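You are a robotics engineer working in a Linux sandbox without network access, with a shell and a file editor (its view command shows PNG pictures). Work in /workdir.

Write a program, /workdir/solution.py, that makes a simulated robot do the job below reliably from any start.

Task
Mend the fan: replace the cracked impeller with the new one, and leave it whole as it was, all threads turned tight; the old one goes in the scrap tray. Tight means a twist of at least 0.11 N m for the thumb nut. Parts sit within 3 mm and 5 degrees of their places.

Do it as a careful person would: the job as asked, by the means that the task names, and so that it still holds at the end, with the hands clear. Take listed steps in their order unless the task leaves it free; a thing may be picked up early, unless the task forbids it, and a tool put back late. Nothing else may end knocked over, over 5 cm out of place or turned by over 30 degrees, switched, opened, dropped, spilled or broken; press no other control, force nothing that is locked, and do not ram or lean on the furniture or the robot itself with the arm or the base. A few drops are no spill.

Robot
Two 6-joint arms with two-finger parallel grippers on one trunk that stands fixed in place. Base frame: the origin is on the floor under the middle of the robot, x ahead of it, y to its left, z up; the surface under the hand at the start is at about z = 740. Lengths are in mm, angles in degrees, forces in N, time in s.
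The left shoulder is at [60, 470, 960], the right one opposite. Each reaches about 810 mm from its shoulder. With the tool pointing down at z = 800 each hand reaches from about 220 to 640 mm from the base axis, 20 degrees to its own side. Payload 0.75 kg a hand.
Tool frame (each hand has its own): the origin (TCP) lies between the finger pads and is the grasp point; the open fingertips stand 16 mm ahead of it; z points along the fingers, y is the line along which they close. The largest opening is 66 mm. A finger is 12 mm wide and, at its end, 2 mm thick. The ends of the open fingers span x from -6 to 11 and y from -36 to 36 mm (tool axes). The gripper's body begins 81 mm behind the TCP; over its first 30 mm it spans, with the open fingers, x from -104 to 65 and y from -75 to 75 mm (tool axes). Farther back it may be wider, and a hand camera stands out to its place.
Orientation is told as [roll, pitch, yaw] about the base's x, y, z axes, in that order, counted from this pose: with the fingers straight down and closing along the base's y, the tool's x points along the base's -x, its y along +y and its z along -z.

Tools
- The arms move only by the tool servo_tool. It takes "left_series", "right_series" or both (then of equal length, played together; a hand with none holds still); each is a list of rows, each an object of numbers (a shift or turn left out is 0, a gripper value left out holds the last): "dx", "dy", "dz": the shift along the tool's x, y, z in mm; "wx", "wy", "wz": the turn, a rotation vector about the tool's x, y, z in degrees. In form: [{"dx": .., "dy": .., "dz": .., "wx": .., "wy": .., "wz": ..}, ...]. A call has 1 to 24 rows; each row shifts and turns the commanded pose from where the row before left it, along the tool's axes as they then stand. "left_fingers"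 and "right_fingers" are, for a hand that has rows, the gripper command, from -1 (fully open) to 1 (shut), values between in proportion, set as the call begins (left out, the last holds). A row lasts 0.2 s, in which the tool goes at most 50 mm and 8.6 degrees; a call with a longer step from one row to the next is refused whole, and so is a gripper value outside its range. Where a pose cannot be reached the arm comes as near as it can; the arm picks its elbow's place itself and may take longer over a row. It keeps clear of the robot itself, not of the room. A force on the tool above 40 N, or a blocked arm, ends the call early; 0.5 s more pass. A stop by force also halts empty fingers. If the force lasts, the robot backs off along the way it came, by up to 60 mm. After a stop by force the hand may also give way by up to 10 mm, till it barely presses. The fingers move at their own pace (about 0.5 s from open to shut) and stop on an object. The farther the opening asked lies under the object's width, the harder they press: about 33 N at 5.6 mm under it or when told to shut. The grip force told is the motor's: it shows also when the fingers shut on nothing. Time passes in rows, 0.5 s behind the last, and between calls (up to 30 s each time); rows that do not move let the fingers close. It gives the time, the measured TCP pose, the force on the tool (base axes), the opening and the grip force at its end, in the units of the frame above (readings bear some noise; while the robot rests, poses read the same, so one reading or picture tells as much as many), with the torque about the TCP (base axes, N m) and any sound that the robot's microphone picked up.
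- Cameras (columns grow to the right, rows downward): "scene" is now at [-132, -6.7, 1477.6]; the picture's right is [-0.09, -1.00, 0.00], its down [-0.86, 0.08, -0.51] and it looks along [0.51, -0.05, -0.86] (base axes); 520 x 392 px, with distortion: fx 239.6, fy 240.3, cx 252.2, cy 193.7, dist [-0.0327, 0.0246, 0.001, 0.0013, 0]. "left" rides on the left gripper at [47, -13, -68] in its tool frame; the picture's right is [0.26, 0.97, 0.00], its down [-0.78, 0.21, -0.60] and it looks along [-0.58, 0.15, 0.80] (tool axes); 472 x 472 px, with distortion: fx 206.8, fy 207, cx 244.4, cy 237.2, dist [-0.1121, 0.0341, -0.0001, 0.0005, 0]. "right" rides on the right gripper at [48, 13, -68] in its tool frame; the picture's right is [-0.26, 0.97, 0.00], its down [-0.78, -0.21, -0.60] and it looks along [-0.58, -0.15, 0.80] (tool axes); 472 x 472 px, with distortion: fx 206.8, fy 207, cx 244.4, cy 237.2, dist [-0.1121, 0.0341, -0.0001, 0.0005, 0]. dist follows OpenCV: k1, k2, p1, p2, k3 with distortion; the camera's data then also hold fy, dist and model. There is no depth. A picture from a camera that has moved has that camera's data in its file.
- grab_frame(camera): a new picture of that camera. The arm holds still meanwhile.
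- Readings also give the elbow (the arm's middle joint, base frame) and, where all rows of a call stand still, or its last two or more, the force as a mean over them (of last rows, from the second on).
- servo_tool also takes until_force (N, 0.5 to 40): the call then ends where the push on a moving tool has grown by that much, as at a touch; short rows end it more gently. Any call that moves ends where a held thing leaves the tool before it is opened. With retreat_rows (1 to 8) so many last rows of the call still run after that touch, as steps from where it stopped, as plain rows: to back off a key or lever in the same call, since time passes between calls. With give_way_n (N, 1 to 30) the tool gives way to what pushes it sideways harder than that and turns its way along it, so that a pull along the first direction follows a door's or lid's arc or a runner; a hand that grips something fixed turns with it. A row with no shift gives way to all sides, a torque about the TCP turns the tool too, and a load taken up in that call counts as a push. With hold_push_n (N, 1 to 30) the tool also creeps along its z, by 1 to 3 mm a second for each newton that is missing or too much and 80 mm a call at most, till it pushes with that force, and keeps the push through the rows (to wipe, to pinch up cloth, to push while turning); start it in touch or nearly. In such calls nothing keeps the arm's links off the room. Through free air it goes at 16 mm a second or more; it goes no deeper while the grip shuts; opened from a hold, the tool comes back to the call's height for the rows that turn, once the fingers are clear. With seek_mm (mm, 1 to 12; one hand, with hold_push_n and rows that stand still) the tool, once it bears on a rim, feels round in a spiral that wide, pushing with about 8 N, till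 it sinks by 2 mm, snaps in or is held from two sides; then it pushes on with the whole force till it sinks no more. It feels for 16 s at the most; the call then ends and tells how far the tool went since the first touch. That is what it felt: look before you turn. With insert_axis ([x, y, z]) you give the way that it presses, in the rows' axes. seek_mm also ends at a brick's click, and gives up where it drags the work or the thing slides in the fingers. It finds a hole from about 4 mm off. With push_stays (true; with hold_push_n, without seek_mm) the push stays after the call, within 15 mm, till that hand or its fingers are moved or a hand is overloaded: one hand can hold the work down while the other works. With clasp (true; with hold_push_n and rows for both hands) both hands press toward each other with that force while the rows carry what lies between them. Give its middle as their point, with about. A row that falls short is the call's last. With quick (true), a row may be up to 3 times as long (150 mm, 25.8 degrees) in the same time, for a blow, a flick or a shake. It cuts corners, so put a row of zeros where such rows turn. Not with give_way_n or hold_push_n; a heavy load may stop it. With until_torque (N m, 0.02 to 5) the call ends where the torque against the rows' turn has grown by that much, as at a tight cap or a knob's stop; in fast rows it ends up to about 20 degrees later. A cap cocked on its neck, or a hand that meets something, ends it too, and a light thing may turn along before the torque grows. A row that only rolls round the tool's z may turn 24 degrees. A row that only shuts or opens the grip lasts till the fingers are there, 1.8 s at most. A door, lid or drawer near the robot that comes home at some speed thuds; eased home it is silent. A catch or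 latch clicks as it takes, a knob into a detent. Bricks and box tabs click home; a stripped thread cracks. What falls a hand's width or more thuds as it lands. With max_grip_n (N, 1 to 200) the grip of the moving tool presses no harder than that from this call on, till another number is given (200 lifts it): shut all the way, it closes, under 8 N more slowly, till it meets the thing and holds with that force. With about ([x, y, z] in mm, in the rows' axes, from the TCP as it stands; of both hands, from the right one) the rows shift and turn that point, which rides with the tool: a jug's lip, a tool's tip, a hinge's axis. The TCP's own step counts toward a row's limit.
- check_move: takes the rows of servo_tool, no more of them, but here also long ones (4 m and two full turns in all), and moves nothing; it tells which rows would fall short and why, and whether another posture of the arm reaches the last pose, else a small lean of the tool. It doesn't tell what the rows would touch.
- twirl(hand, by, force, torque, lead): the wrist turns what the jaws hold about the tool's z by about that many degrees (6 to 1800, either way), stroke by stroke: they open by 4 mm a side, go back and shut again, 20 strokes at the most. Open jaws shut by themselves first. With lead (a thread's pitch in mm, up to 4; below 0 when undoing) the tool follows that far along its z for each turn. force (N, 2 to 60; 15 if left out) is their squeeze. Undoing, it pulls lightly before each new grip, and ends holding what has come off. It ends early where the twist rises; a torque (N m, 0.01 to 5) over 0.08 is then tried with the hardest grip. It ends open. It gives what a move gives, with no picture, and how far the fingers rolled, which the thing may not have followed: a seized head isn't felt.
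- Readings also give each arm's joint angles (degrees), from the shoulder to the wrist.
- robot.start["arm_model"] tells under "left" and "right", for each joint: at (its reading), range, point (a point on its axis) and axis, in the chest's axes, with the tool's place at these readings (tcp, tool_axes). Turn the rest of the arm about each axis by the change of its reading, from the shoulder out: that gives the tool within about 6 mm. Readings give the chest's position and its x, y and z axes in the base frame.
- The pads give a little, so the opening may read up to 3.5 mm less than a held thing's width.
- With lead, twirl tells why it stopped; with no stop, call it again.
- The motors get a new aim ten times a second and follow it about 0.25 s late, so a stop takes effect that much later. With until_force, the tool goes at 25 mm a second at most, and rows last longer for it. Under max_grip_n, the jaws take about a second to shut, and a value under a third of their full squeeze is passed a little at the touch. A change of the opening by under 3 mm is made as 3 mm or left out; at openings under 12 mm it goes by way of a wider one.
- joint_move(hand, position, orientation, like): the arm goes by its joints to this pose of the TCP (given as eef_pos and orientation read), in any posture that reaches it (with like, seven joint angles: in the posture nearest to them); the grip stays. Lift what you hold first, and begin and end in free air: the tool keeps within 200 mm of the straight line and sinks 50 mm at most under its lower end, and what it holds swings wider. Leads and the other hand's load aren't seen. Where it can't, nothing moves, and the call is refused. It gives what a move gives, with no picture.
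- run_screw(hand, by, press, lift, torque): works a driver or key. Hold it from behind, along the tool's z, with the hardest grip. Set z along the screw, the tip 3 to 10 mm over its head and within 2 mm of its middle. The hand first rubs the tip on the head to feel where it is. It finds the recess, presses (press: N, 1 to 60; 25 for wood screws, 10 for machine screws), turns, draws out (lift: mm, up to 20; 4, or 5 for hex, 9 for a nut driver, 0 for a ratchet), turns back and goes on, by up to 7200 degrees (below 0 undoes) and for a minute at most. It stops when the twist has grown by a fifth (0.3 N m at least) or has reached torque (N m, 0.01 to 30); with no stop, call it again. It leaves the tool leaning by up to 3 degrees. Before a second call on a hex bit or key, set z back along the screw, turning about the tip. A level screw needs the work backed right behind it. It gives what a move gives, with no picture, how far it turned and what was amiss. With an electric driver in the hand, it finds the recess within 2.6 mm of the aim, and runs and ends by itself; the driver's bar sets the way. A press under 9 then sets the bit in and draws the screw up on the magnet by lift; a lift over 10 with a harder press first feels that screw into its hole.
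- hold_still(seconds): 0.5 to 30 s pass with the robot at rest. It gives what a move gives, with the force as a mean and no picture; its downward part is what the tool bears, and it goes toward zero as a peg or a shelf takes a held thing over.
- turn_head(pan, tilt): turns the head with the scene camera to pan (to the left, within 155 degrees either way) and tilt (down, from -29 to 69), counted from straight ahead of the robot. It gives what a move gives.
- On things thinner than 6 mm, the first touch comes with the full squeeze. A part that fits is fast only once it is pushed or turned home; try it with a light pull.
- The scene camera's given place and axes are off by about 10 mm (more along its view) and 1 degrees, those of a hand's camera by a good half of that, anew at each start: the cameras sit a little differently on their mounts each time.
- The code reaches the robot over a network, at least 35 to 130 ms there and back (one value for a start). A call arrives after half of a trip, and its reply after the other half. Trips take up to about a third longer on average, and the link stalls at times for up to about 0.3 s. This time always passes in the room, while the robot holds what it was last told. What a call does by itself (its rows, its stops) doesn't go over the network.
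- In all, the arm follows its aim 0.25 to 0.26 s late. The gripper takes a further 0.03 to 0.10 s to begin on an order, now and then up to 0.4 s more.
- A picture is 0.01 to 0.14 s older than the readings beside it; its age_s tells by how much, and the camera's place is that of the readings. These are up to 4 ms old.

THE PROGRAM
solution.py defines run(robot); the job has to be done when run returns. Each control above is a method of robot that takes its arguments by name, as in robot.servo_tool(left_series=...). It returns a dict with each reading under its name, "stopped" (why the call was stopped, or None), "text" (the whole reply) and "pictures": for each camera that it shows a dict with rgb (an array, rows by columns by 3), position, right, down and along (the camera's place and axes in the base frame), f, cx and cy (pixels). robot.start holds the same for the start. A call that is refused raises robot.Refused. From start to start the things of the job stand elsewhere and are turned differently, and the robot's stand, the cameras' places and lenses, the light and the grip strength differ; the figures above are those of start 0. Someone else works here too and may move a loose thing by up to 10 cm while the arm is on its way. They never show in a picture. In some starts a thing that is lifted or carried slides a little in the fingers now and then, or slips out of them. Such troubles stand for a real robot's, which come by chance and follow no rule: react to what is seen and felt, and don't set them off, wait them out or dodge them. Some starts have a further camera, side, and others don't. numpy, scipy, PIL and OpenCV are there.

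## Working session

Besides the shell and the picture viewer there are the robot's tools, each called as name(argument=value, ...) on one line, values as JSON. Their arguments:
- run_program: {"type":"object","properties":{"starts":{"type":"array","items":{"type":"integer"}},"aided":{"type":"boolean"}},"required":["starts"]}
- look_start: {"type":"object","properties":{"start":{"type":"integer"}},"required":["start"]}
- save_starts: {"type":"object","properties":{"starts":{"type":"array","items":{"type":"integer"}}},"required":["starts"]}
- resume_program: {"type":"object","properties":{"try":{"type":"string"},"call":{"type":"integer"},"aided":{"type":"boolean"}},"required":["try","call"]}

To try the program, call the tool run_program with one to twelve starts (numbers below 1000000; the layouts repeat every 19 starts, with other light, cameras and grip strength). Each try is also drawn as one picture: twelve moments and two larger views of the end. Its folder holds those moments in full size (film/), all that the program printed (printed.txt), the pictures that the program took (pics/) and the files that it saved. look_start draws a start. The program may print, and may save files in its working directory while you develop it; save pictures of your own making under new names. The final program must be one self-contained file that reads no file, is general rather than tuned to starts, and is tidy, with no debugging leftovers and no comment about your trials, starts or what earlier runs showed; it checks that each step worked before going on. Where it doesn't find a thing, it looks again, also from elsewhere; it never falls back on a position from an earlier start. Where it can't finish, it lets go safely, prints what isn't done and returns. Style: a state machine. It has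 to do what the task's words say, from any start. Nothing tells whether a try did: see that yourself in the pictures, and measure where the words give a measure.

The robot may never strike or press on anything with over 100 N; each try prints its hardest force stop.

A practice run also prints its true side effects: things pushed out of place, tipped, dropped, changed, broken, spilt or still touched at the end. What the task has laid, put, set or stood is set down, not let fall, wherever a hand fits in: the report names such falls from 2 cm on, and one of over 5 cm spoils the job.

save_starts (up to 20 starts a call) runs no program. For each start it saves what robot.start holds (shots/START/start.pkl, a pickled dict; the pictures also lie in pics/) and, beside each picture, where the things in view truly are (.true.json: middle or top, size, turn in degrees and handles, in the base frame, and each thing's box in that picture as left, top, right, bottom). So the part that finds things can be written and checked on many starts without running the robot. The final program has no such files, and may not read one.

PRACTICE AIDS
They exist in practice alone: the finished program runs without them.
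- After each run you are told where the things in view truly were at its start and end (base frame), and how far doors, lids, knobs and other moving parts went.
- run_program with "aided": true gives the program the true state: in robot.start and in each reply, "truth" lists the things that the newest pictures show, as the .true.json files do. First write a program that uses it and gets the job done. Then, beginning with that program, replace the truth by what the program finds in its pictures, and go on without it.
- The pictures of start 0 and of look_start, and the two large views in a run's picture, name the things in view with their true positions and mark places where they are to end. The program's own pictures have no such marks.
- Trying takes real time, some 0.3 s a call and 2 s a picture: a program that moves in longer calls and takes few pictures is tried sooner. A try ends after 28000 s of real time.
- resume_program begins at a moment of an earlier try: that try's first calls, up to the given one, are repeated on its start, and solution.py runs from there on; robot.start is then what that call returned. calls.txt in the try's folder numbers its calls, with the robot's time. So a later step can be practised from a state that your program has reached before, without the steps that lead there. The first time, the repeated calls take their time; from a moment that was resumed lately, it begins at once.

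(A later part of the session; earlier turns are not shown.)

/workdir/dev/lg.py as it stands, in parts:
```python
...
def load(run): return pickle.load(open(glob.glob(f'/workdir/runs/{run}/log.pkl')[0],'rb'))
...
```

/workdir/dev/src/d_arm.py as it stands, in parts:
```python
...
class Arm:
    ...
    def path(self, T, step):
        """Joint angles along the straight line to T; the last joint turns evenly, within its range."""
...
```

run_program(starts=[21,26,33,22,28,34,37,25,27,29,31,32], aided=true)

```text
start 21: the program ran to its end; ended at 897 s after 497 calls; force stops 0; side effects: none; picture: runs/020_start21/film.png
truly, at the start (base frame, mm): fan housing middle [406.0, -72.0, 768.0], turned -103.0 degrees; new impeller middle [605.0, -328.0, 756.0], turned -45.0 degrees; thumb nut middle [406.0, -72.0, 797.0], turned -103.0 degrees; fan guard middle [406.0, -72.0, 801.0], turned -103.0 degrees; cracked impeller middle [406.0, -74.0, 774.0], turned -103.0 degrees; fan scrap top [441.0, 309.0, 744.0], turned -59.0 degrees; scrap tray middle [441.0, 309.0, 752.0], turned -59.0 degrees
truly, at the end (base frame, mm): fan housing middle [408.0, -74.0, 768.0], turned -102.0 degrees; new impeller middle [409.0, -74.0, 774.0], turned -10.0 degrees; fan guard middle [408.0, -74.0, 801.0], turned -102.0 degrees; cracked impeller middle [442.0, 312.0, 760.0], turned -69.0 degrees; fan scrap top [441.0, 309.0, 744.0], turned -59.0 degrees; scrap tray middle [441.0, 309.0, 752.0], turned -59.0 degrees
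real 1414 calls 497 cpu 13

start 26: the program ran to its end; ended at 1012 s after 568 calls; force stops 0; side effects: none; picture: runs/020_start26/film.png
truly, at the start (base frame, mm): fan housing middle [387.0, -54.0, 768.0], turned -92.0 degrees; new impeller middle [433.0, -250.0, 756.0], turned 77.0 degrees; thumb nut middle [387.0, -54.0, 797.0], turned -92.0 degrees; fan guard middle [387.0, -54.0, 801.0], turned -92.0 degrees; cracked impeller middle [387.0, -55.0, 774.0], turned -92.0 degrees; fan scrap top [334.0, 189.0, 744.0], turned -53.0 degrees; scrap tray middle [334.0, 189.0, 752.0], turned -53.0 degrees
truly, at the end (base frame, mm): fan housing middle [389.0, -50.0, 768.0], turned -92.0 degrees; new impeller middle [389.0, -49.0, 774.0], turned 99.0 degrees; fan guard middle [389.0, -50.0, 801.0], turned -92.0 degrees; cracked impeller middle [332.0, 181.0, 760.0], turned -78.0 degrees; fan scrap top [334.0, 189.0, 744.0], turned -53.0 degrees; scrap tray middle [334.0, 189.0, 752.0], turned -53.0 degrees
real 1552 calls 568 cpu 16

start 33: the program ran to its end; ended at 1102 s after 606 calls; force stops 1, the hardest at 40 N; side effects: none; picture: runs/020_start33/film.png
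truly, at the start (base frame, mm): fan housing middle [454.0, -349.0, 768.0], turned -154.0 degrees; new impeller middle [693.0, -312.0, 756.0], turned 90.0 degrees; fan guard middle [454.0, -349.0, 801.0], turned -154.0 degrees; cracked impeller middle [452.0, -349.0, 774.0], turned -154.0 degrees; fan scrap top [602.0, 185.0, 744.0], turned -85.0 degrees; scrap tray middle [602.0, 185.0, 752.0], turned -85.0 degrees
truly, at the end (base frame, mm): fan housing middle [449.0, -347.0, 768.0], turned -153.0 degrees; new impeller middle [448.0, -346.0, 774.0], turned 156.0 degrees; thumb nut middle [449.0, -347.0, 797.0], turned -11.0 degrees; fan guard middle [449.0, -347.0, 801.0], turned -153.0 degrees; cracked impeller middle [602.0, 177.0, 760.0], turned -168.0 degrees; fan scrap top [602.0, 185.0, 744.0], turned -85.0 degrees; scrap tray middle [602.0, 185.0, 752.0], turned -85.0 degrees
real 1664 calls 606 cpu 16

start 22: the program ran to its end; ended at 1117 s after 622 calls; force stops 0; side effects: none; picture: runs/020_start22/film.png
truly, at the start (base frame, mm): fan housing middle [446.0, 49.0, 768.0], turned -111.0 degrees; new impeller middle [456.0, -224.0, 756.0], turned -4.0 degrees; thumb nut middle [446.0, 49.0, 797.0], turned -111.0 degrees; fan guard middle [446.0, 49.0, 801.0], turned -111.0 degrees; cracked impeller middle [446.0, 48.0, 774.0], turned -111.0 degrees; fan scrap top [530.0, 404.0, 744.0], turned -57.0 degrees; scrap tray middle [530.0, 404.0, 752.0], turned -57.0 degrees
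truly, at the end (base frame, mm): fan housing middle [449.0, 52.0, 768.0], turned -113.0 degrees; new impeller middle [450.0, 52.0, 774.0], turned 11.0 degrees; fan guard middle [449.0, 52.0, 801.0], turned -113.0 degrees; cracked impeller middle [532.0, 403.0, 760.0], turned -46.0 degrees; fan scrap top [530.0, 404.0, 744.0], turned -57.0 degrees; scrap tray middle [530.0, 404.0, 752.0], turned -57.0 degrees
scrap_old: row 1 steps farther than a row can; nothing moved
   at call 270
scrap_old: row 1 steps farther than a row can; nothing moved
   at call 272
real 1690 calls 620 cpu 18

start 28: the program ran to its end; ended at 1084 s after 596 calls; force stops 0; side effects: none; picture: runs/020_start28/film.png
truly, at the start (base frame, mm): fan housing middle [455.0, 49.0, 768.0], turned -98.0 degrees; new impeller middle [500.0, -195.0, 756.0], turned -177.0 degrees; thumb nut middle [455.0, 49.0, 797.0], turned -98.0 degrees; fan guard middle [455.0, 49.0, 801.0], turned -98.0 degrees; cracked impeller middle [455.0, 47.0, 774.0], turned -98.0 degrees; fan scrap top [640.0, 318.0, 744.0], turned -67.0 degrees; scrap tray middle [640.0, 318.0, 752.0], turned -67.0 degrees
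truly, at the end (base frame, mm): fan housing middle [457.0, 54.0, 768.0], turned -97.0 degrees; new impeller middle [456.0, 54.0, 774.0], turned -154.0 degrees; fan guard middle [457.0, 54.0, 801.0], turned -96.0 degrees; cracked impeller middle [647.0, 319.0, 760.0], turned -54.0 degrees; fan scrap top [640.0, 318.0, 744.0], turned -67.0 degrees; scrap tray middle [640.0, 318.0, 752.0], turned -67.0 degrees
real 1631 calls 596 cpu 16

start 34: the program ran to its end; ended at 541 s after 318 calls; force stops 0; side effects: none; picture: runs/020_start34/film.png
truly, at the start (base frame, mm): fan housing middle [426.0, 72.0, 768.0], turned -26.0 degrees; new impeller middle [539.0, -150.0, 756.0], turned 101.0 degrees; thumb nut middle [426.0, 72.0, 797.0], turned -26.0 degrees; fan guard middle [426.0, 72.0, 801.0], turned -26.0 degrees; cracked impeller middle [427.0, 72.0, 774.0], turned -26.0 degrees; fan scrap top [580.0, 411.0, 744.0], turned -107.0 degrees; scrap tray middle [580.0, 411.0, 752.0], turned -107.0 degrees
truly, at the end (base frame, mm): fan housing middle [392.0, -48.0, 768.0], turned -27.0 degrees; new impeller middle [546.0, -227.0, 756.0], turned 92.0 degrees; thumb nut middle [441.0, -316.0, 747.0], turned 76.0 degrees; fan guard middle [320.0, -228.0, 768.0], turned -36.0 degrees; cracked impeller middle [393.0, -49.0, 774.0], turned -27.0 degrees; fan scrap top [580.0, 411.0, 744.0], turned -107.0 degrees; scrap tray middle [580.0, 411.0, 752.0], turned -107.0 degrees
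pull_guard: the guard does not come off
   at call 130
scrap_old: row 1 steps farther than a row can; nothing moved
   at call 316
scrap_old: row 1 steps farther than a row can; nothing moved
   at call 316
real 933 calls 316 cpu 8

start 37: the program ran to its end; ended at 1051 s after 592 calls; force stops 0; side effects: none; picture: runs/020_start37/film.png
truly, at the start (base frame, mm): fan housing middle [393.0, 106.0, 768.0], turned -54.0 degrees; new impeller middle [503.0, -133.0, 756.0], turned -84.0 degrees; thumb nut middle [393.0, 106.0, 797.0], turned -54.0 degrees; fan guard middle [393.0, 106.0, 801.0], turned -54.0 degrees; cracked impeller middle [394.0, 105.0, 774.0], turned -54.0 degrees; fan scrap top [511.0, 441.0, 744.0], turned -94.0 degrees; scrap tray middle [511.0, 441.0, 752.0], turned -94.0 degrees
truly, at the end (base frame, mm): fan housing middle [385.0, 104.0, 768.0], turned -51.0 degrees; new impeller middle [385.0, 103.0, 774.0], turned -86.0 degrees; fan guard middle [385.0, 104.0, 801.0], turned -51.0 degrees; cracked impeller middle [509.0, 444.0, 760.0], turned 20.0 degrees; fan scrap top [511.0, 441.0, 744.0], turned -94.0 degrees; scrap tray middle [511.0, 441.0, 752.0], turned -94.0 degrees
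real 1605 calls 592 cpu 16

start 25: the program ran to its end; ended at 959 s after 536 calls; force stops 1, the hardest at 40 N; side effects: none; picture: runs/020_start25/film.png
truly, at the start (base frame, mm): fan housing middle [468.0, 30.0, 768.0], turned -112.0 degrees; new impeller middle [575.0, -250.0, 756.0], turned -108.0 degrees; thumb nut middle [468.0, 30.0, 797.0], turned -112.0 degrees; fan guard middle [468.0, 30.0, 801.0], turned -112.0 degrees; cracked impeller middle [468.0, 28.0, 774.0], turned -112.0 degrees; fan scrap top [604.0, 289.0, 744.0], turned -103.0 degrees
truly, at the end (base frame, mm): fan housing middle [474.0, 39.0, 768.0], turned -112.0 degrees; new impeller middle [474.0, 37.0, 774.0], turned -91.0 degrees; thumb nut middle [474.0, 39.0, 797.0], turned 36.0 degrees; fan guard middle [474.0, 39.0, 801.0], turned -112.0 degrees; cracked impeller middle [606.0, 289.0, 760.0], turned -61.0 degrees; fan scrap top [604.0, 289.0, 744.0], turned -103.0 degrees; scrap tray middle [604.0, 289.0, 752.0], turned -103.0 degrees
real 1524 calls 536 cpu 15

start 27: the program ran to its end; ended at 956 s after 546 calls; force stops 0; side effects: none; picture: runs/020_start27/film.png
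truly, at the start (base frame, mm): fan housing middle [438.0, -104.0, 768.0], turned -89.0 degrees; new impeller middle [582.0, -300.0, 756.0], turned -105.0 degrees; thumb nut middle [438.0, -104.0, 797.0], turned -89.0 degrees; fan guard middle [438.0, -104.0, 801.0], turned -89.0 degrees; cracked impeller middle [438.0, -106.0, 774.0], turned -89.0 degrees; fan scrap top [429.0, 329.0, 744.0], turned -109.0 degrees; scrap tray middle [429.0, 329.0, 752.0], turned -109.0 degrees
truly, at the end (base frame, mm): fan housing middle [439.0, -101.0, 768.0], turned -89.0 degrees; new impeller middle [439.0, -102.0, 774.0], turned -74.0 degrees; thumb nut middle [439.0, -101.0, 797.0], turned 81.0 degrees; fan guard middle [439.0, -101.0, 801.0], turned -89.0 degrees; cracked impeller middle [424.0, 325.0, 760.0], turned -53.0 degrees; fan scrap top [429.0, 329.0, 744.0], turned -109.0 degrees; scrap tray middle [429.0, 329.0, 752.0], turned -109.0 degrees
real 1510 calls 546 cpu 15

start 29: the program ran to its end; ended at 1189 s after 662 calls; force stops 0; side effects: none; picture: runs/020_start29/film.png
truly, at the start (base frame, mm): fan housing middle [500.0, -101.0, 768.0], turned -141.0 degrees; new impeller middle [677.0, -335.0, 756.0], turned 38.0 degrees; thumb nut middle [500.0, -101.0, 797.0], turned -141.0 degrees; fan guard middle [500.0, -101.0, 801.0], turned -141.0 degrees; cracked impeller middle [499.0, -102.0, 774.0], turned -141.0 degrees; fan scrap top [550.0, 296.0, 744.0], turned -79.0 degrees; scrap tray middle [550.0, 296.0, 752.0], turned -79.0 degrees
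truly, at the end (base frame, mm): fan housing middle [503.0, -99.0, 768.0], turned -141.0 degrees; new impeller middle [505.0, -98.0, 774.0], turned 32.0 degrees; fan guard middle [503.0, -99.0, 801.0], turned -141.0 degrees; cracked impeller middle [553.0, 297.0, 760.0], turned -56.0 degrees; fan scrap top [550.0, 296.0, 744.0], turned -79.0 degrees; scrap tray middle [550.0, 296.0, 752.0], turned -79.0 degrees
pull_guard: the guard does not come off
   at call 88
fit_new: the new impeller is not where it was
   at call 324
real 1831 calls 662 cpu 17

start 31: the program ran to its end; ended at 1048 s after 591 calls; force stops 0; side effects: none; picture: runs/020_start31/film.png
truly, at the start (base frame, mm): fan housing middle [374.0, -190.0, 768.0], turned -81.0 degrees; new impeller middle [568.0, -211.0, 756.0], turned -98.0 degrees; thumb nut middle [374.0, -190.0, 797.0], turned -81.0 degrees; fan guard middle [374.0, -190.0, 801.0], turned -81.0 degrees; cracked impeller middle [374.0, -192.0, 774.0], turned -81.0 degrees; fan scrap top [548.0, 204.0, 744.0], turned -72.0 degrees; scrap tray middle [548.0, 204.0, 752.0], turned -72.0 degrees
truly, at the end (base frame, mm): fan housing middle [374.0, -193.0, 768.0], turned -82.0 degrees; new impeller middle [376.0, -194.0, 774.0], turned -60.0 degrees; fan guard middle [374.0, -193.0, 801.0], turned -81.0 degrees; cracked impeller middle [550.0, 202.0, 760.0], turned -55.0 degrees; fan scrap top [548.0, 204.0, 744.0], turned -72.0 degrees; scrap tray middle [548.0, 204.0, 752.0], turned -72.0 degrees
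pull_guard: the guard does not come off
   at call 74
fit_guard: the guard is not where it was
   at call 510
real 1649 calls 591 cpu 18

start 32: the program ran to its end; ended at 76 s after 46 calls; force stops 0; side effects: none; picture: runs/020_start32/film.png
truly, at the start (base frame, mm): fan housing middle [439.0, 70.0, 768.0], turned -30.0 degrees; new impeller middle [431.0, -270.0, 756.0], turned -119.0 degrees; thumb nut middle [439.0, 70.0, 797.0], turned -30.0 degrees; fan guard middle [439.0, 70.0, 801.0], turned -30.0 degrees; cracked impeller middle [441.0, 70.0, 774.0], turned -30.0 degrees; fan scrap top [333.0, 370.0, 744.0], turned -119.0 degrees; scrap tray middle [333.0, 370.0, 752.0], turned -119.0 degrees
truly, at the end (base frame, mm): fan housing middle [439.0, 70.0, 768.0], turned -30.0 degrees; new impeller middle [431.0, -270.0, 756.0], turned -119.0 degrees; thumb nut middle [439.0, 70.0, 797.0], turned -30.0 degrees; fan guard middle [439.0, 70.0, 801.0], turned -30.0 degrees; cracked impeller middle [441.0, 70.0, 774.0], turned -30.0 degrees; fan scrap top [333.0, 370.0, 744.0], turned -119.0 degrees; scrap tray middle [333.0, 370.0, 752.0], turned -119.0 degrees; leaflet middle [874.0, -74.0, 873.0], turned -97.0 degrees
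bring_fan_in: the fan is not where it was
   at call 15
bring_fan_in: the fan is not where it was
   at call 29
bring_fan_in: the fan is not where it was
   at call 46
real 103 calls 46 cpu 12
```

```bash
cd /workdir/dev && python3 sm.py 020; cat lg.py; cat ov.py
```

```text
020_start21 |look_arou@0 |bring_fan@6 |pull_guar@8 pull16 [50:pop] pull1 |undo_nut@68 r0.4 r2.9 |scrap_old@172 |fit_new@217 ins43.1 dn18.4 |do_up_nut@270 ins55.3 r-0.0 tw0.17 tw0.23 |fit_guard@414 ins34.9 p14N/34.6 p19N/34.5 [453:snap] p28N/33.5 |put_fan_b@461 |stand_cle@496 LOW
020_start22 |look_arou@0 |bring_fan@6 |pull_guar@92 pull18 [131:pop] pull3 |undo_nut@148 r0.8 r3.4 |scrap_old@261 !!270:row 1 steps farther than a row can; nothing moved |scrap_old@270 !!272:row 1 steps farther than a row can; nothing moved |scrap_old@272 |fit_new@319 ins44.4 dn17.5 |do_up_nut@383 ins54.7 r0.3 tw0.10 tw0.16 tw0.19 tw0.26 |fit_guard@524 ins34.2 p13N/33.8 p20N/33.5 [570:snap] p24N/32.6 |put_fan_b@577 |stand_cle@619 LOW 446:h0.48
020_start25 |look_arou@0 |bring_fan@8 |pull_guar@46 pull18 [84:pop] |undo_nut@101 r7.8 |scrap_old@224 |fit_new@266 ins42.2 dn18.0 |do_up_nut@318 ins53.7 r-0.1 tw0.14 tw0.20 |fit_guard@451 ins34.6 p13N/34.6 p20N/34.4 [486:snap] p25N/33.6 |put_fan_b@493 |stand_cle@535 LOW
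020_start26 |look_arou@0 |bring_fan@6 |pull_guar@71 pull16 [108:pop] pull5 |undo_nut@124 r1.1 r4.6 |scrap_old@235 |fit_new@281 ins44.8 dn18.6 |do_up_nut@339 ins56.4 r0.5 tw0.11 tw0.19 tw0.21 |fit_guard@474 ins34.8 p13N/34.6 p21N/34.5 [520:snap] p24N/33.7 |put_fan_b@528 |stand_cle@567 LOW 358:sync
020_start27 |look_arou@0 |bring_fan@6 |pull_guar@38 pull17 [83:pop] pull2 |undo_nut@102 r0.2 r2.7 |scrap_old@213 |fit_new@259 ins43.1 dn17.2 |do_up_nut@326 ins55.7 r0.5 tw0.19 tw0.26 |fit_guard@464 ins34.9 p10N/34.7 p18N/34.5 p24N/34.3 [503:snap] p31N/33.2 |put_fan_b@510 |stand_cle@545 LOW 261:sync 328:sync
020_start28 |look_arou@0 |bring_fan@6 |pull_guar@82 pull13 [122:pop] pull3 |undo_nut@140 r0.9 r0.6 r2.9 |scrap_old@259 |fit_new@316 ins44.0 dn18.0 |do_up_nut@365 ins56.4 r0.8 tw0.21 |fit_guard@494 ins34.8 p13N/34.5 p18N/34.3 [541:snap] p28N/33.2 |put_fan_b@548 |stand_cle@595 LOW 266:sync 269:sync 295:sync 317:sync 368:sync 369:sync 497:sync 550:sync 551:sync 572:sync 596:sync
020_start29 |look_arou@0 |bring_fan@6 |pull_guar@48 pull9 [88:pop] pull0 !!88:the guard does not come off |pull_guar@94 pull2 |undo_nut@159 r7.6 |scrap_old@270 |fit_new@316 !!324:the new impeller is not where it was |fit_new@328 ins43.4 dn17.7 |do_up_nut@417 ins55.8 r0.1 tw0.11 tw0.17 tw0.20 |fit_guard@568 ins35.3 p13N/35.0 p20N/35.0 [618:snap] p24N/33.8 |put_fan_b@626 |stand_cle@661 LOW 67:sync 68:sync 95:sync 96:sync 111:sync 112:sync 274:sync 318:sync 324:new0.19 324:new0.31 386:sync 419:sync 463:sync 468:slid[ 0.2 -0.  -2.9 -0.1 -0.1  0. ] 573:sync 596:sync 644:sync 662:sync
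020_start31 |look_arou@0 |bring_fan@7 |pull_guar@39 pull9 [74:pop] pull3 !!74:the guard does not come off |pull_guar@80 pull2 |undo_nut@138 r0.6 r2.4 |scrap_old@241 |fit_new@288 ins44.6 dn19.2 |do_up_nut@349 ins55.9 r0.1 tw0.17 tw0.28 |fit_guard@500 !!510:the guard is not where it was |fit_guard@514 ins34.3 p13N/34.1 [551:snap] p18N/33.0 |put_fan_b@558 |stand_cle@590 LOW 290:sync 510:gua0.24 510:gua0.27
020_start32 |look_arou@0 |bring_fan@6 !!15:the fan is not where it was |bring_fan@15 !!29:the fan is not where it was |bring_fan@33 !!46:the fan is not where it was LOW 8:fan0.50 10:fan0.59 12:fan0.56 15:fan0.55 15:fan0.55 18:fan0.58 20:fan0.56 23:fan0.54 23:fan0.61 29:fan0.25 29:fan0.47 35:fan0.60 37:fan0.61 40:fan0.51 40:fan0.61 46:fan0.38 46:fan0.43
020_start33 |look_arou@0 |bring_fan@7 |pull_guar@44 pull16 [86:pop] |undo_nut@103 r0.2 r2.4 |scrap_old@210 |fit_new@260 ins46.1 dn17.6 |do_up_nut@362 ins58.7 r0.0 tw0.16 tw0.23 |fit_guard@514 ins35.2 p12N/35.0 p18N/34.9 [563:snap] p28N/33.6 |put_fan_b@570 |stand_cle@605 LOW
020_start34 |look_arou@0 |bring_fan@7 |pull_guar@83 pull5 [130:pop] pull3 !!130:the guard does not come off |pull_guar@136 pull3 |undo_nut@193 r0.3 r0.3 r4.2 |scrap_old@311 !!316:row 1 steps farther than a row can; nothing moved |scrap_old@316 !!316:row 1 steps farther than a row can; nothing moved LOW
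020_start37 |look_arou@0 |bring_fan@7 |pull_guar@82 pull15 [126:pop] pull2 |undo_nut@143 r2.3 |scrap_old@251 |fit_new@305 ins43.3 dn17.5 |do_up_nut@356 ins56.1 r-0.1 tw0.16 tw0.22 |fit_guard@503 ins35.5 p12N/34.9 p20N/34.8 [547:snap] p26N/33.9 |put_fan_b@556 |stand_cle@591 LOW
import sys,pickle,glob
exec(open('/workdir/dev/all.py').read())
np.set_printoptions(precision=1,suppress=True,linewidth=200)
def load(run): return pickle.load(open(glob.glob(f'/workdir/runs/{run}/log.pkl')[0],'rb'))
def fmt(v):
    if isinstance(v,np.ndarray) and v.shape==(4,4): return f"({v[0,3]:.1f} {v[1,3]:.1f} {v[2,3]:.1f} y{yaw_of(v):.1f})"
    if isinstance(v,(float,np.floating)): return f"{v:.2f}"
    if isinstance(v,(tuple,list)): return '('+' '.join(map(fmt,v))+')'
    return str(v)
HIDE={'snap','fit','q','offset','mount','width','side','goal','pose','trail','x','name'}
def truth(r,names): return ' '.join(f"{t['name'][-5:]}:{','.join(str(int(c)) for c in t.get('centre',t.get('top')))},y{int(t['yaw'])},t{t.get('tilt',0)}" for t in r.get('truth',[]) if any(n in t['name'] for n in names))
if __name__=='__main__':
    L=load(sys.argv[1]); a,b=int(sys.argv[2]),int(sys.argv[3]); mode=sys.argv[4] if len(sys.argv)>4 else 'n'; names=sys.argv[5:]
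    for i,(name,kw,r,nt) in enumerate(L):
        if not a<=i<=b: continue
        notes=' '.join(f'{k}={fmt(v)}' for d in nt.get('n',[]) for k,v in d.items() if k not in HIDE or (k in('goal','pose') and 'a' in mode) or (k in ('x',) and 'x' in mode))
        heard=' '.join(l for l in r.get('text','').split('\n') if l.startswith('heard')); stop=(r.get('stopped') or '')[:110]
        if name=='servo_tool':
            s='left' if 'left_series' in kw else 'right'
            if 'a' in mode or notes or heard or stop: print(i,s[0]+str(len(kw[s+'_series'])),*([np.array(r[s+'_eef_pos'])] if 'pose=' not in notes and 'a' in mode else []),f"F{np.array(r[s+'_force'])} w{r[s+'_width']}",notes,heard,stop,truth(r,names))
        elif notes: print(i,kw.get('camera',name)[0].upper(),notes,truth(r,names))
import sys
from lg import *
L=load(sys.argv[1]); out=[]
S=2
for a in sys.argv[2:]:
    i,*k=a.split(':'); i=int(i)
    name,kw,r,nt=L[i]; pic=list(r['pictures'].values())[0]
    img=np.asarray(pic['rgb']); img=(255*(img/255.)**0.75).astype(np.uint8)
    img=cv2.resize(img,None,fx=S,fy=S,interpolation=cv2.INTER_CUBIC)
    fits=[d['fit'] for d in nt.get('n',[]) if 'fit' in d]
    if k: fits=[fits[int(j)] for j in k[0].split(',')]
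    for uv,good in fits:
        for p,g in zip(uv,good): cv2.circle(img,tuple(np.round((p+0.5)*S-0.5).astype(int)),1,(0,255,0) if g else (255,0,0),-1)
    cv2.putText(img,a,(5,20),0,0.7,(255,255,0),2)
    out.append(img[:int(img.shape[0]*0.75)])
n=len(out); c=2 if n>1 else 1
while len(out)%c: out.append(out[0]*0)
im=np.vstack([np.hstack(out[i:i+c]) for i in range(0,len(out),c)])
cv2.imwrite('/tmp/m.png',im[...,::-1])
```

```bash
cd /workdir/dev && python3 lg.py 020_start32 0 46 x housing; python3 ov.py 020_start32 8 12 15:0 29:0
```

```text
0 S state=look_around using:439,70,768,y-30,t0
1 L share=0.85 using:439,70,768,y-30,t0
2 R share=0.93 using:439,70,768,y-30,t0
6 S spot=(scrap tray 0.94 (328.0 372.0 740.0 y60.0)) spot=(fan 0.78 (430.0 66.0 740.0 y150.0)) spot=(new impeller 0.63 (412.0 -267.0 740.0 y0.0)) state=bring_fan_in using:439,70,768,y-30,t0
8 L spot=(fan 0.79 (448.0 45.0 740.0 y150.0)) share=0.50 x=[ 0.3  0.5 -0.5 -1.1 -1.1 -0.1 -4.4  5.9 -0. ] obj=(443.6 50.9 740.0 y-30.0) using:439,70,768,y-30,t0
9 l6 F[-2.3  2.  -0.3] w66.0 resync=(left [-0.  -0.3  1.5  0.5 -0.4  0. ])   using:439,70,768,y-30,t0
10 L spot=(fan 0.89 (448.0 48.0 740.0 y150.0)) share=0.59 x=[ 0.8  0.7 -0.1 -2.3 -1.8 -0.5 -1.2  4.1 -0.7] obj=(446.8 52.1 740.0 y-30.7) work=(390.0 -50.0 740.0 y-30.7) using:439,70,768,y-30,t0
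12 L spot=(fan 0.90 (460.0 45.0 740.0 y150.0)) share=0.56 x=[-0.1  0.4 -0.7 -0.1  0.3  0.3 -9.5  7.2 -0.1] obj=(450.5 52.2 740.0 y-30.1) using:439,70,768,y-30,t0
15 L share=0.55 x=[ 0.1 -0.2  0.2  0.1 -0.   0.   1.4  0.   0.5] obj=(451.9 52.2 740.0 y-29.7) share=0.55 x=[ 0.  -0.  -0.   0.   0.   0.2  2.7  0.5  0.7] obj=(453.2 52.6 740.0 y-29.4) trouble=the fan is not where it was state=bring_fan_in using:439,70,768,y-30,t0
18 L spot=(fan 0.90 (463.0 45.0 740.0 y150.0)) share=0.58 x=[ -0.1   0.4  -0.7  -0.1   0.3   0.  -10.4   7.5   0. ] obj=(452.6 52.5 740.0 y-30.0) work=(390.0 -50.0 740.0 y-30.0) using:439,70,768,y-30,t0
20 L spot=(fan 0.90 (466.0 45.0 740.0 y150.0)) share=0.56 x=[ -0.1   0.4  -0.6   0.    0.2  -0.1 -10.7   7.    0.2] obj=(455.3 52.0 740.0 y-29.8) using:439,70,768,y-30,t0
23 L share=0.54 x=[ 0.1  0.1 -0.   0.1  0.2  0.3  0.2  0.7  0.5] obj=(455.5 52.7 740.0 y-29.4) share=0.61 x=[ 0.   0.3  0.2 -0.2  0.3 -0.4 -5.   5.8 -0.4] obj=(450.4 57.8 740.0 y-30.3) using:439,70,768,y-30,t0
29 L share=0.25 x=[ 0.  -0.2 -0.   0.2  0.  -0.1 -0.2  0.4 -0.1] obj=(450.2 58.2 740.0 y-30.4) share=0.47 x=[ 0.  -0.2  0.   0.  -0.1  0.   6.   0.7 -0.3] obj=(456.4 58.5 740.0 y-30.6) trouble=the fan is not where it was using:439,70,768,y-30,t0
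33 l9 F[-2.2  1.8 -1.7] w66.0 state=bring_fan_in   using:439,70,768,y-30,t0
35 L spot=(fan 0.89 (463.0 51.0 740.0 y150.0)) share=0.60 x=[-0.1  0.2 -0.7 -0.1  0.1  0.2 -8.   4.3 -0.3] obj=(455.0 55.3 740.0 y-30.3) work=(390.0 -50.0 740.0 y-30.3) using:439,70,768,y-30,t0
37 L spot=(fan 0.90 (469.0 48.0 740.0 y150.0)) share=0.61 x=[ -0.1   0.4  -0.7  -0.    0.2  -0.  -11.7   6.8  -0.2] obj=(457.3 54.8 740.0 y-30.2) using:439,70,768,y-30,t0
40 L share=0.51 x=[ 0.   0.3 -0.2 -0.   0.2  0.  -0.8  1.7 -0.1] obj=(456.5 56.5 740.0 y-30.4) share=0.61 x=[ 0.   0.2  0.1 -0.1  0.3 -0.1 -4.3  4.6 -0. ] obj=(453.0 59.4 740.0 y-30.2) using:439,70,768,y-30,t0
46 L share=0.38 x=[ 0.1  0.  -0.1  0.2  0.2  0.  -0.   0.3 -0. ] obj=(453.0 59.8 740.0 y-30.3) share=0.43 x=[ 0.   0.2 -0.1 -0.   0.2  0.  -0.7  9.1 -0.2] obj=(452.3 68.6 740.0 y-30.4) trouble=the fan is not where it was using:439,70,768,y-30,t0
```

View /tmp/m.png

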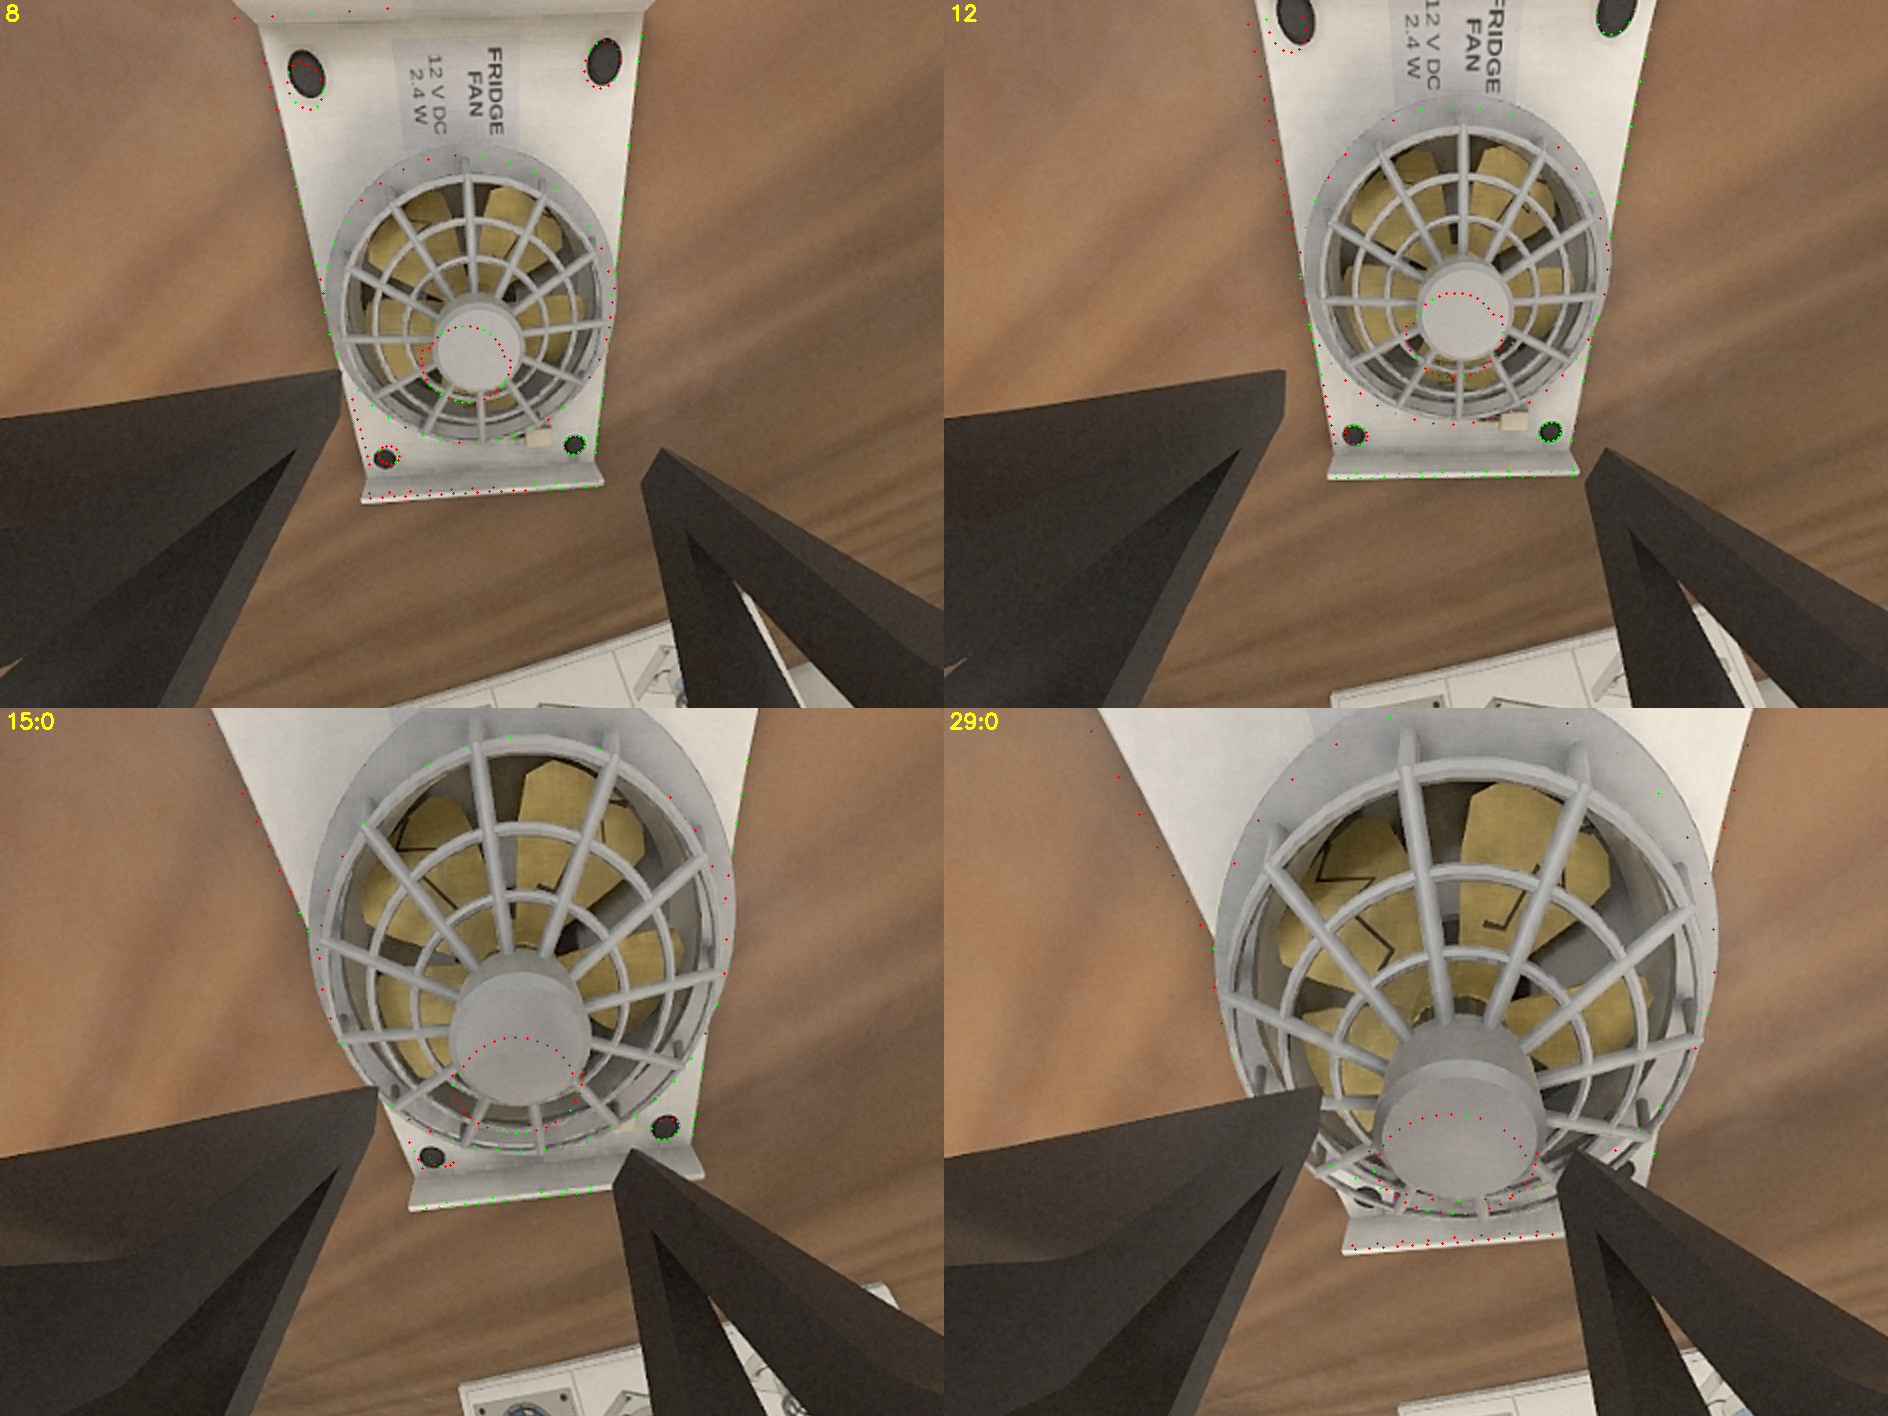

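```bash
cd /workdir/dev && cat > sh.py <<'E'
from lg import *
import os,collections
D=collections.defaultdict(list)
for d in sorted(sum([glob.glob(f'/workdir/runs/{r}_start*') for r in sys.argv[1:]],[])):
    if d.endswith('020_start32'): continue
    L=load(os.path.basename(d)); st=None; offs={}
    for i,(name,kw,r,nt) in enumerate(L):
        for n in nt.get('n',[]):
            if 'state' in n: st=n['state']
            if 'share' in n and 'name' in n: D[(st,n['name'],kw.get('camera'))].append(n['share'])
            if 'gauge' in n: D[(st,'gauge',kw.get('camera'))].append(n['gauge'][0])
            if 'height' in n: D[(st,'h '+n['height'][0],kw.get('camera'))].append(n['height'][1])
            if 'offset' in n: offs[n['side']]=n['offset']
    print(os.path.basename(d),offs.get('left'),offs.get('right'))
np.set_printoptions(precision=2)
for k,v in D.items(): print(k,len(v),np.percentile(v,[0,2,10,50,90]))
E
python3 sh.py 019 020; python3 lg.py 020_start22 255 275 a; python3 lg.py 020_start34 305 316 a
```

```text
019_start0 [-0.3  0.7 -1.2 -2.3  1.8 -2.4] [-0.9  1.4 -2.7  1.5  2.3 -1.2]
019_start1 [ 1.2  0.5 -1.1 -1.1 -0.8 -0.7] [-2.6  0.  -0.3  4.5  1.9 -0.2]
019_start14 [0. 0. 0. 0. 0. 0.] [-2.1  0.6 -0.9  3.4  1.   1. ]
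019_start16 [ 0.1  0.6 -0.9 -2.6 -1.2 -4.3] [-1.2  0.3 -1.   3.6 -0.6  0.6]
019_start2 [0. 0. 0. 0. 0. 0.] [-1.  -0.3  0.5  1.6 -0.9  0.3]
019_start3 [ 1.1  0.8 -1.6 -1.3  2.1  3.1] [-1.  -0.   0.1  1.3  2.5 -3. ]
019_start5 [ 1.1  0.7 -1.3 -1.  -0.1 -2.6] [-0.6 -0.7  1.5  1.2 -1.9 -2.1]
019_start7 [0. 0. 0. 0. 0. 0.] [-1.  -0.2  0.2  1.2 -0.2 -0.7]
020_start21 [ 0.6  0.7 -0.9  0.4 -1.2  1.3] [-1.  -0.5  0.9  2.1 -1.1 -0.5]
020_start22 [ 0.6  0.6 -1.3 -0.7  2.1  1.6] [-1.3  0.6 -1.2  1.6  3.  -3.1]
020_start25 [ 0.4  0.5 -0.9  0.7 -1.7  1.4] [-0.8  0.1  0.   1.2  0.3 -1.5]
020_start26 [ 1.1  0.5 -1.   0.3 -1.1  3. ] [-0.9 -0.6  1.   1.  -0.3 -1.4]
020_start27 [ 1.1  0.8 -1.2 -1.7  0.6  0.8] [-0.4 -0.1  0.6 -0.1  0.6  0.6]
020_start28 [ 0.4  0.7 -1.7  0.4  1.8 -1.4] [ 0.4 -0.2  0.7 -1.2  0.2 -0.3]
020_start29 [ 0.7  0.6 -1.2 -0.4 -0.5 -1.1] [-1.3  0.  -0.4  2.7  0.8 -0.8]
020_start31 [ 1.4  1.3 -2.2 -3.6  0.8 -0.9] [-0.7 -0.1  0.3  0.5 -1.2 -0.6]
020_start33 [-0.7  0.9 -1.5 -1.6  0.5 -0.9] [-2.6  1.2 -2.3  4.1  1.7  0.4]
020_start34 [ 0.6  0.8 -1.1 -1.9  0.9  1.9] [ 0.8  0.1  0.3 -2.9 -1.1  1.4]
020_start37 [-0.6  1.6 -2.7 -0.7  3.3 -2.2] [ 0.2 -0.4  1.   0.2 -1.9 -0.8]
('bring_fan_in', 'fan', 'right') 44 [0.77 0.81 0.88 0.94 0.97]
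('pull_guard', 'fan', 'left') 23 [0.51 0.65 0.86 0.93 0.96]
('pull_guard', 'fan', 'right') 66 [0.67 0.7  0.83 0.9  0.95]
('undo_nut', 'fan', 'right') 171 [0.76 0.91 0.93 0.98 1.  ]
('undo_nut', 'h thumb nut', 'right') 137 [0.75 0.78 0.82 0.92 0.99]
('undo_nut', 'gauge', 'right') 17 [0.8  0.81 0.85 0.92 0.98]
('scrap_old', 'fan', 'left') 60 [0.88 0.88 0.91 1.   1.  ]
('scrap_old', 'gauge', 'left') 15 [0.64 0.64 0.67 0.82 0.91]
('fit_new', 'new impeller', 'right') 54 [0.19 0.33 0.75 0.85 1.  ]
('fit_new', 'gauge', 'right') 30 [0.57 0.6  0.64 0.71 0.81]
('fit_new', 'fan', 'right') 45 [0.91 0.92 0.98 1.   1.  ]
('fit_new', 'h new impeller', 'right') 15 [0.75 0.75 0.76 0.8  0.88]
('do_up_nut', 'fan', 'left') 15 [0.98 0.99 1.   1.   1.  ]
('do_up_nut', 'thumb nut', 'right') 45 [0.92 0.96 0.98 1.   1.  ]
('do_up_nut', 'gauge', 'right') 30 [0.7  0.73 0.78 0.91 1.  ]
('do_up_nut', 'fan', 'right') 136 [0.71 0.81 0.94 0.99 1.  ]
('do_up_nut', 'h thumb nut', 'right') 106 [0.48 0.6  0.66 0.86 0.96]
('fit_guard', 'guard', 'right') 48 [0.24 0.27 0.69 0.8  0.89]
('fit_guard', 'gauge', 'right') 30 [0.6  0.61 0.63 0.68 0.75]
('fit_guard', 'fan', 'right') 45 [0.89 0.92 0.94 1.   1.  ]
('put_fan_back', 'fan', 'right') 36 [0.78 0.81 0.87 0.93 0.97]
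('bring_fan_in', 'fan', 'left') 34 [0.67 0.7  0.79 0.92 0.96]
('put_fan_back', 'fan', 'left') 28 [0.77 0.78 0.8  0.92 0.96]
('bring_fan_in', 'new impeller', 'right') 15 [0.78 0.79 0.84 0.96 1.  ]
255 r5 F[-2.8 -3.2 13.5] w22.5 goal=(319.5 -240.8 753.2 y-136.4) pose=(321.0 -240.1 757.4 y-136.2)   
256 r5 F[-2.6 -3.3 14.3] w22.5 goal=(319.5 -240.8 753.2 y-136.4) pose=(321.2 -240.0 757.4 y-136.2)   
257 r5 F[-2.9 -2.5 14.7] w22.5 goal=(319.5 -240.8 753.2 y-136.4) pose=(321.4 -239.8 757.5 y-136.2)   
258 r3 [ 322.1 -234.8  758.1] F[ 0.8  0.3 -0.5] w22.5    
259 r4 [ 323.1 -234.9  758.2] F[-0.3  0.2 -0.6] w40.5    
260 r3 [ 323.2 -234.9  758.2] F[-0.6  0.   0.1] w40.5    
261 r9 F[ 0.5  0.5 -2.4] w40.5 goal=(322.2 -240.3 792.7 y-136.2) pose=(322.4 -240.3 792.0 y-136.1) state=scrap_old   
262 l3 [346.4  32.2 765.3] F[-1.4  1.4  3.3] w0.0    
263 l10 F[ 1.4 -0.9  0.3] w0.0 goal=(328.0 62.7 811.9 y-33.2) pose=(327.0 60.9 813.4 y-33.7)   
264 r11 F[ 0.  -0.1  0.7] w40.5 goal=(321.8 -241.1 875.5 y-136.2) pose=(321.6 -242.0 875.6 y-136.1)   
265 r15 F[-2.1  0.3 -0.9] w40.5 goal=(397.0 -479.4 950.4 y180.0) pose=(392.3 -482.1 948.4 y179.6)   
266 l10 F[ 0.5 -1.   0.2] w0.0 goal=(327.1 61.1 875.5 y-33.7) pose=(323.7 56.9 877.1 y-34.1)   
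267 l24 [458.8 263.1 915. ] F[-4.5  0.8 -0.2] w0.0    
268 l17 F[-0.9 -0.2 -0.5] w0.0 goal=(535.5 404.0 930.5 y172.1) pose=(532.2 383.1 928.6 y167.5)   
269 l4 [535.9 380.1 929.4] F[ 1.6 -0.2 -0.7] w66.0    
270 L spot=(scrap tray 0.95 (529.0 405.0 740.0 y35.0)) trouble=row 1 steps farther than a row can; nothing moved state=scrap_old 
271 l7 F[ 3.4 -0.1  0.3] w66.0 goal=(531.5 404.7 930.5 y172.1) pose=(530.3 382.8 932.2 y167.5)   
272 L spot=(scrap tray 0.95 (529.0 405.0 740.0 y35.0)) trouble=row 1 steps farther than a row can; nothing moved state=scrap_old 
273 l7 F[-0.3  0.4 -0.4] w66.0 goal=(531.5 404.7 930.5 y172.1) pose=(530.3 384.2 931.9 y168.0)   
274 L spot=(scrap tray 0.95 (529.0 405.0 740.0 y35.0)) 
275 l23 F[-3.9  6.  -1.8] w66.0 goal=(383.4 -52.1 889.6 y121.8) pose=(367.0 -62.0 887.5 y118.0)   
305 r5 F[ 0.  -0.5  7.1] w23.1 goal=(440.1 -319.8 755.2 y-158.6) pose=(440.9 -318.6 759.0 y-158.6)   
306 r5 F[-0.9 -0.6  5.2] w23.1 goal=(440.1 -319.8 755.2 y-158.6) pose=(441.2 -318.5 759.0 y-158.5)   
307 r5 F[-0.5  0.2  1.1] w23.1 goal=(440.1 -319.8 755.2 y-158.6) pose=(441.9 -318.3 759.0 y-158.4)   
308 r3 [ 440.9 -317.4  760.8] F[-1.9 -0.5 -0.8] w23.1    
309 r4 [ 440.9 -317.3  761. ] F[-1.  -0.3 -0.7] w41.1    
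310 r3 [ 440.9 -317.3  761. ] F[-0.9 -0.8 -1. ] w41.1    
311 r9 F[ 1.3  0.4 -0.7] w41.1 goal=(442.0 -318.1 794.2 y-158.3) pose=(443.5 -318.9 793.8 y-158.3) state=scrap_old   
312 l3 [347.5  37.2 763.9] F[-2.6  2.1  5.3] w0.0    
313 l11 F[-0.8  0.5 -1.3] w0.0 goal=(326.8 60.4 811.1 y-33.2) pose=(328.2 61.5 812.8 y-33.6)   
314 r11 F[-1.9 -1.7 -0.5] w41.1 goal=(443.7 -318.9 875.5 y-158.3) pose=(447.3 -323.1 874.3 y-158.7)   
315 r12 F[ 1.3 -0.5  1.8] w41.1 goal=(397.0 -479.4 950.4 y180.0) pose=(398.2 -483.7 951.8 y179.3)   
316 l10 F[ 0.8 -1.4  0. ] w0.0 goal=(328.4 61.9 875.5 y-33.3) pose=(332.8 64.0 877.1 y-33.0) trouble=row 1 steps farther than a row can; nothing moved state=scrap_old trouble=row 1 steps farther than a row can; nothing moved   
```

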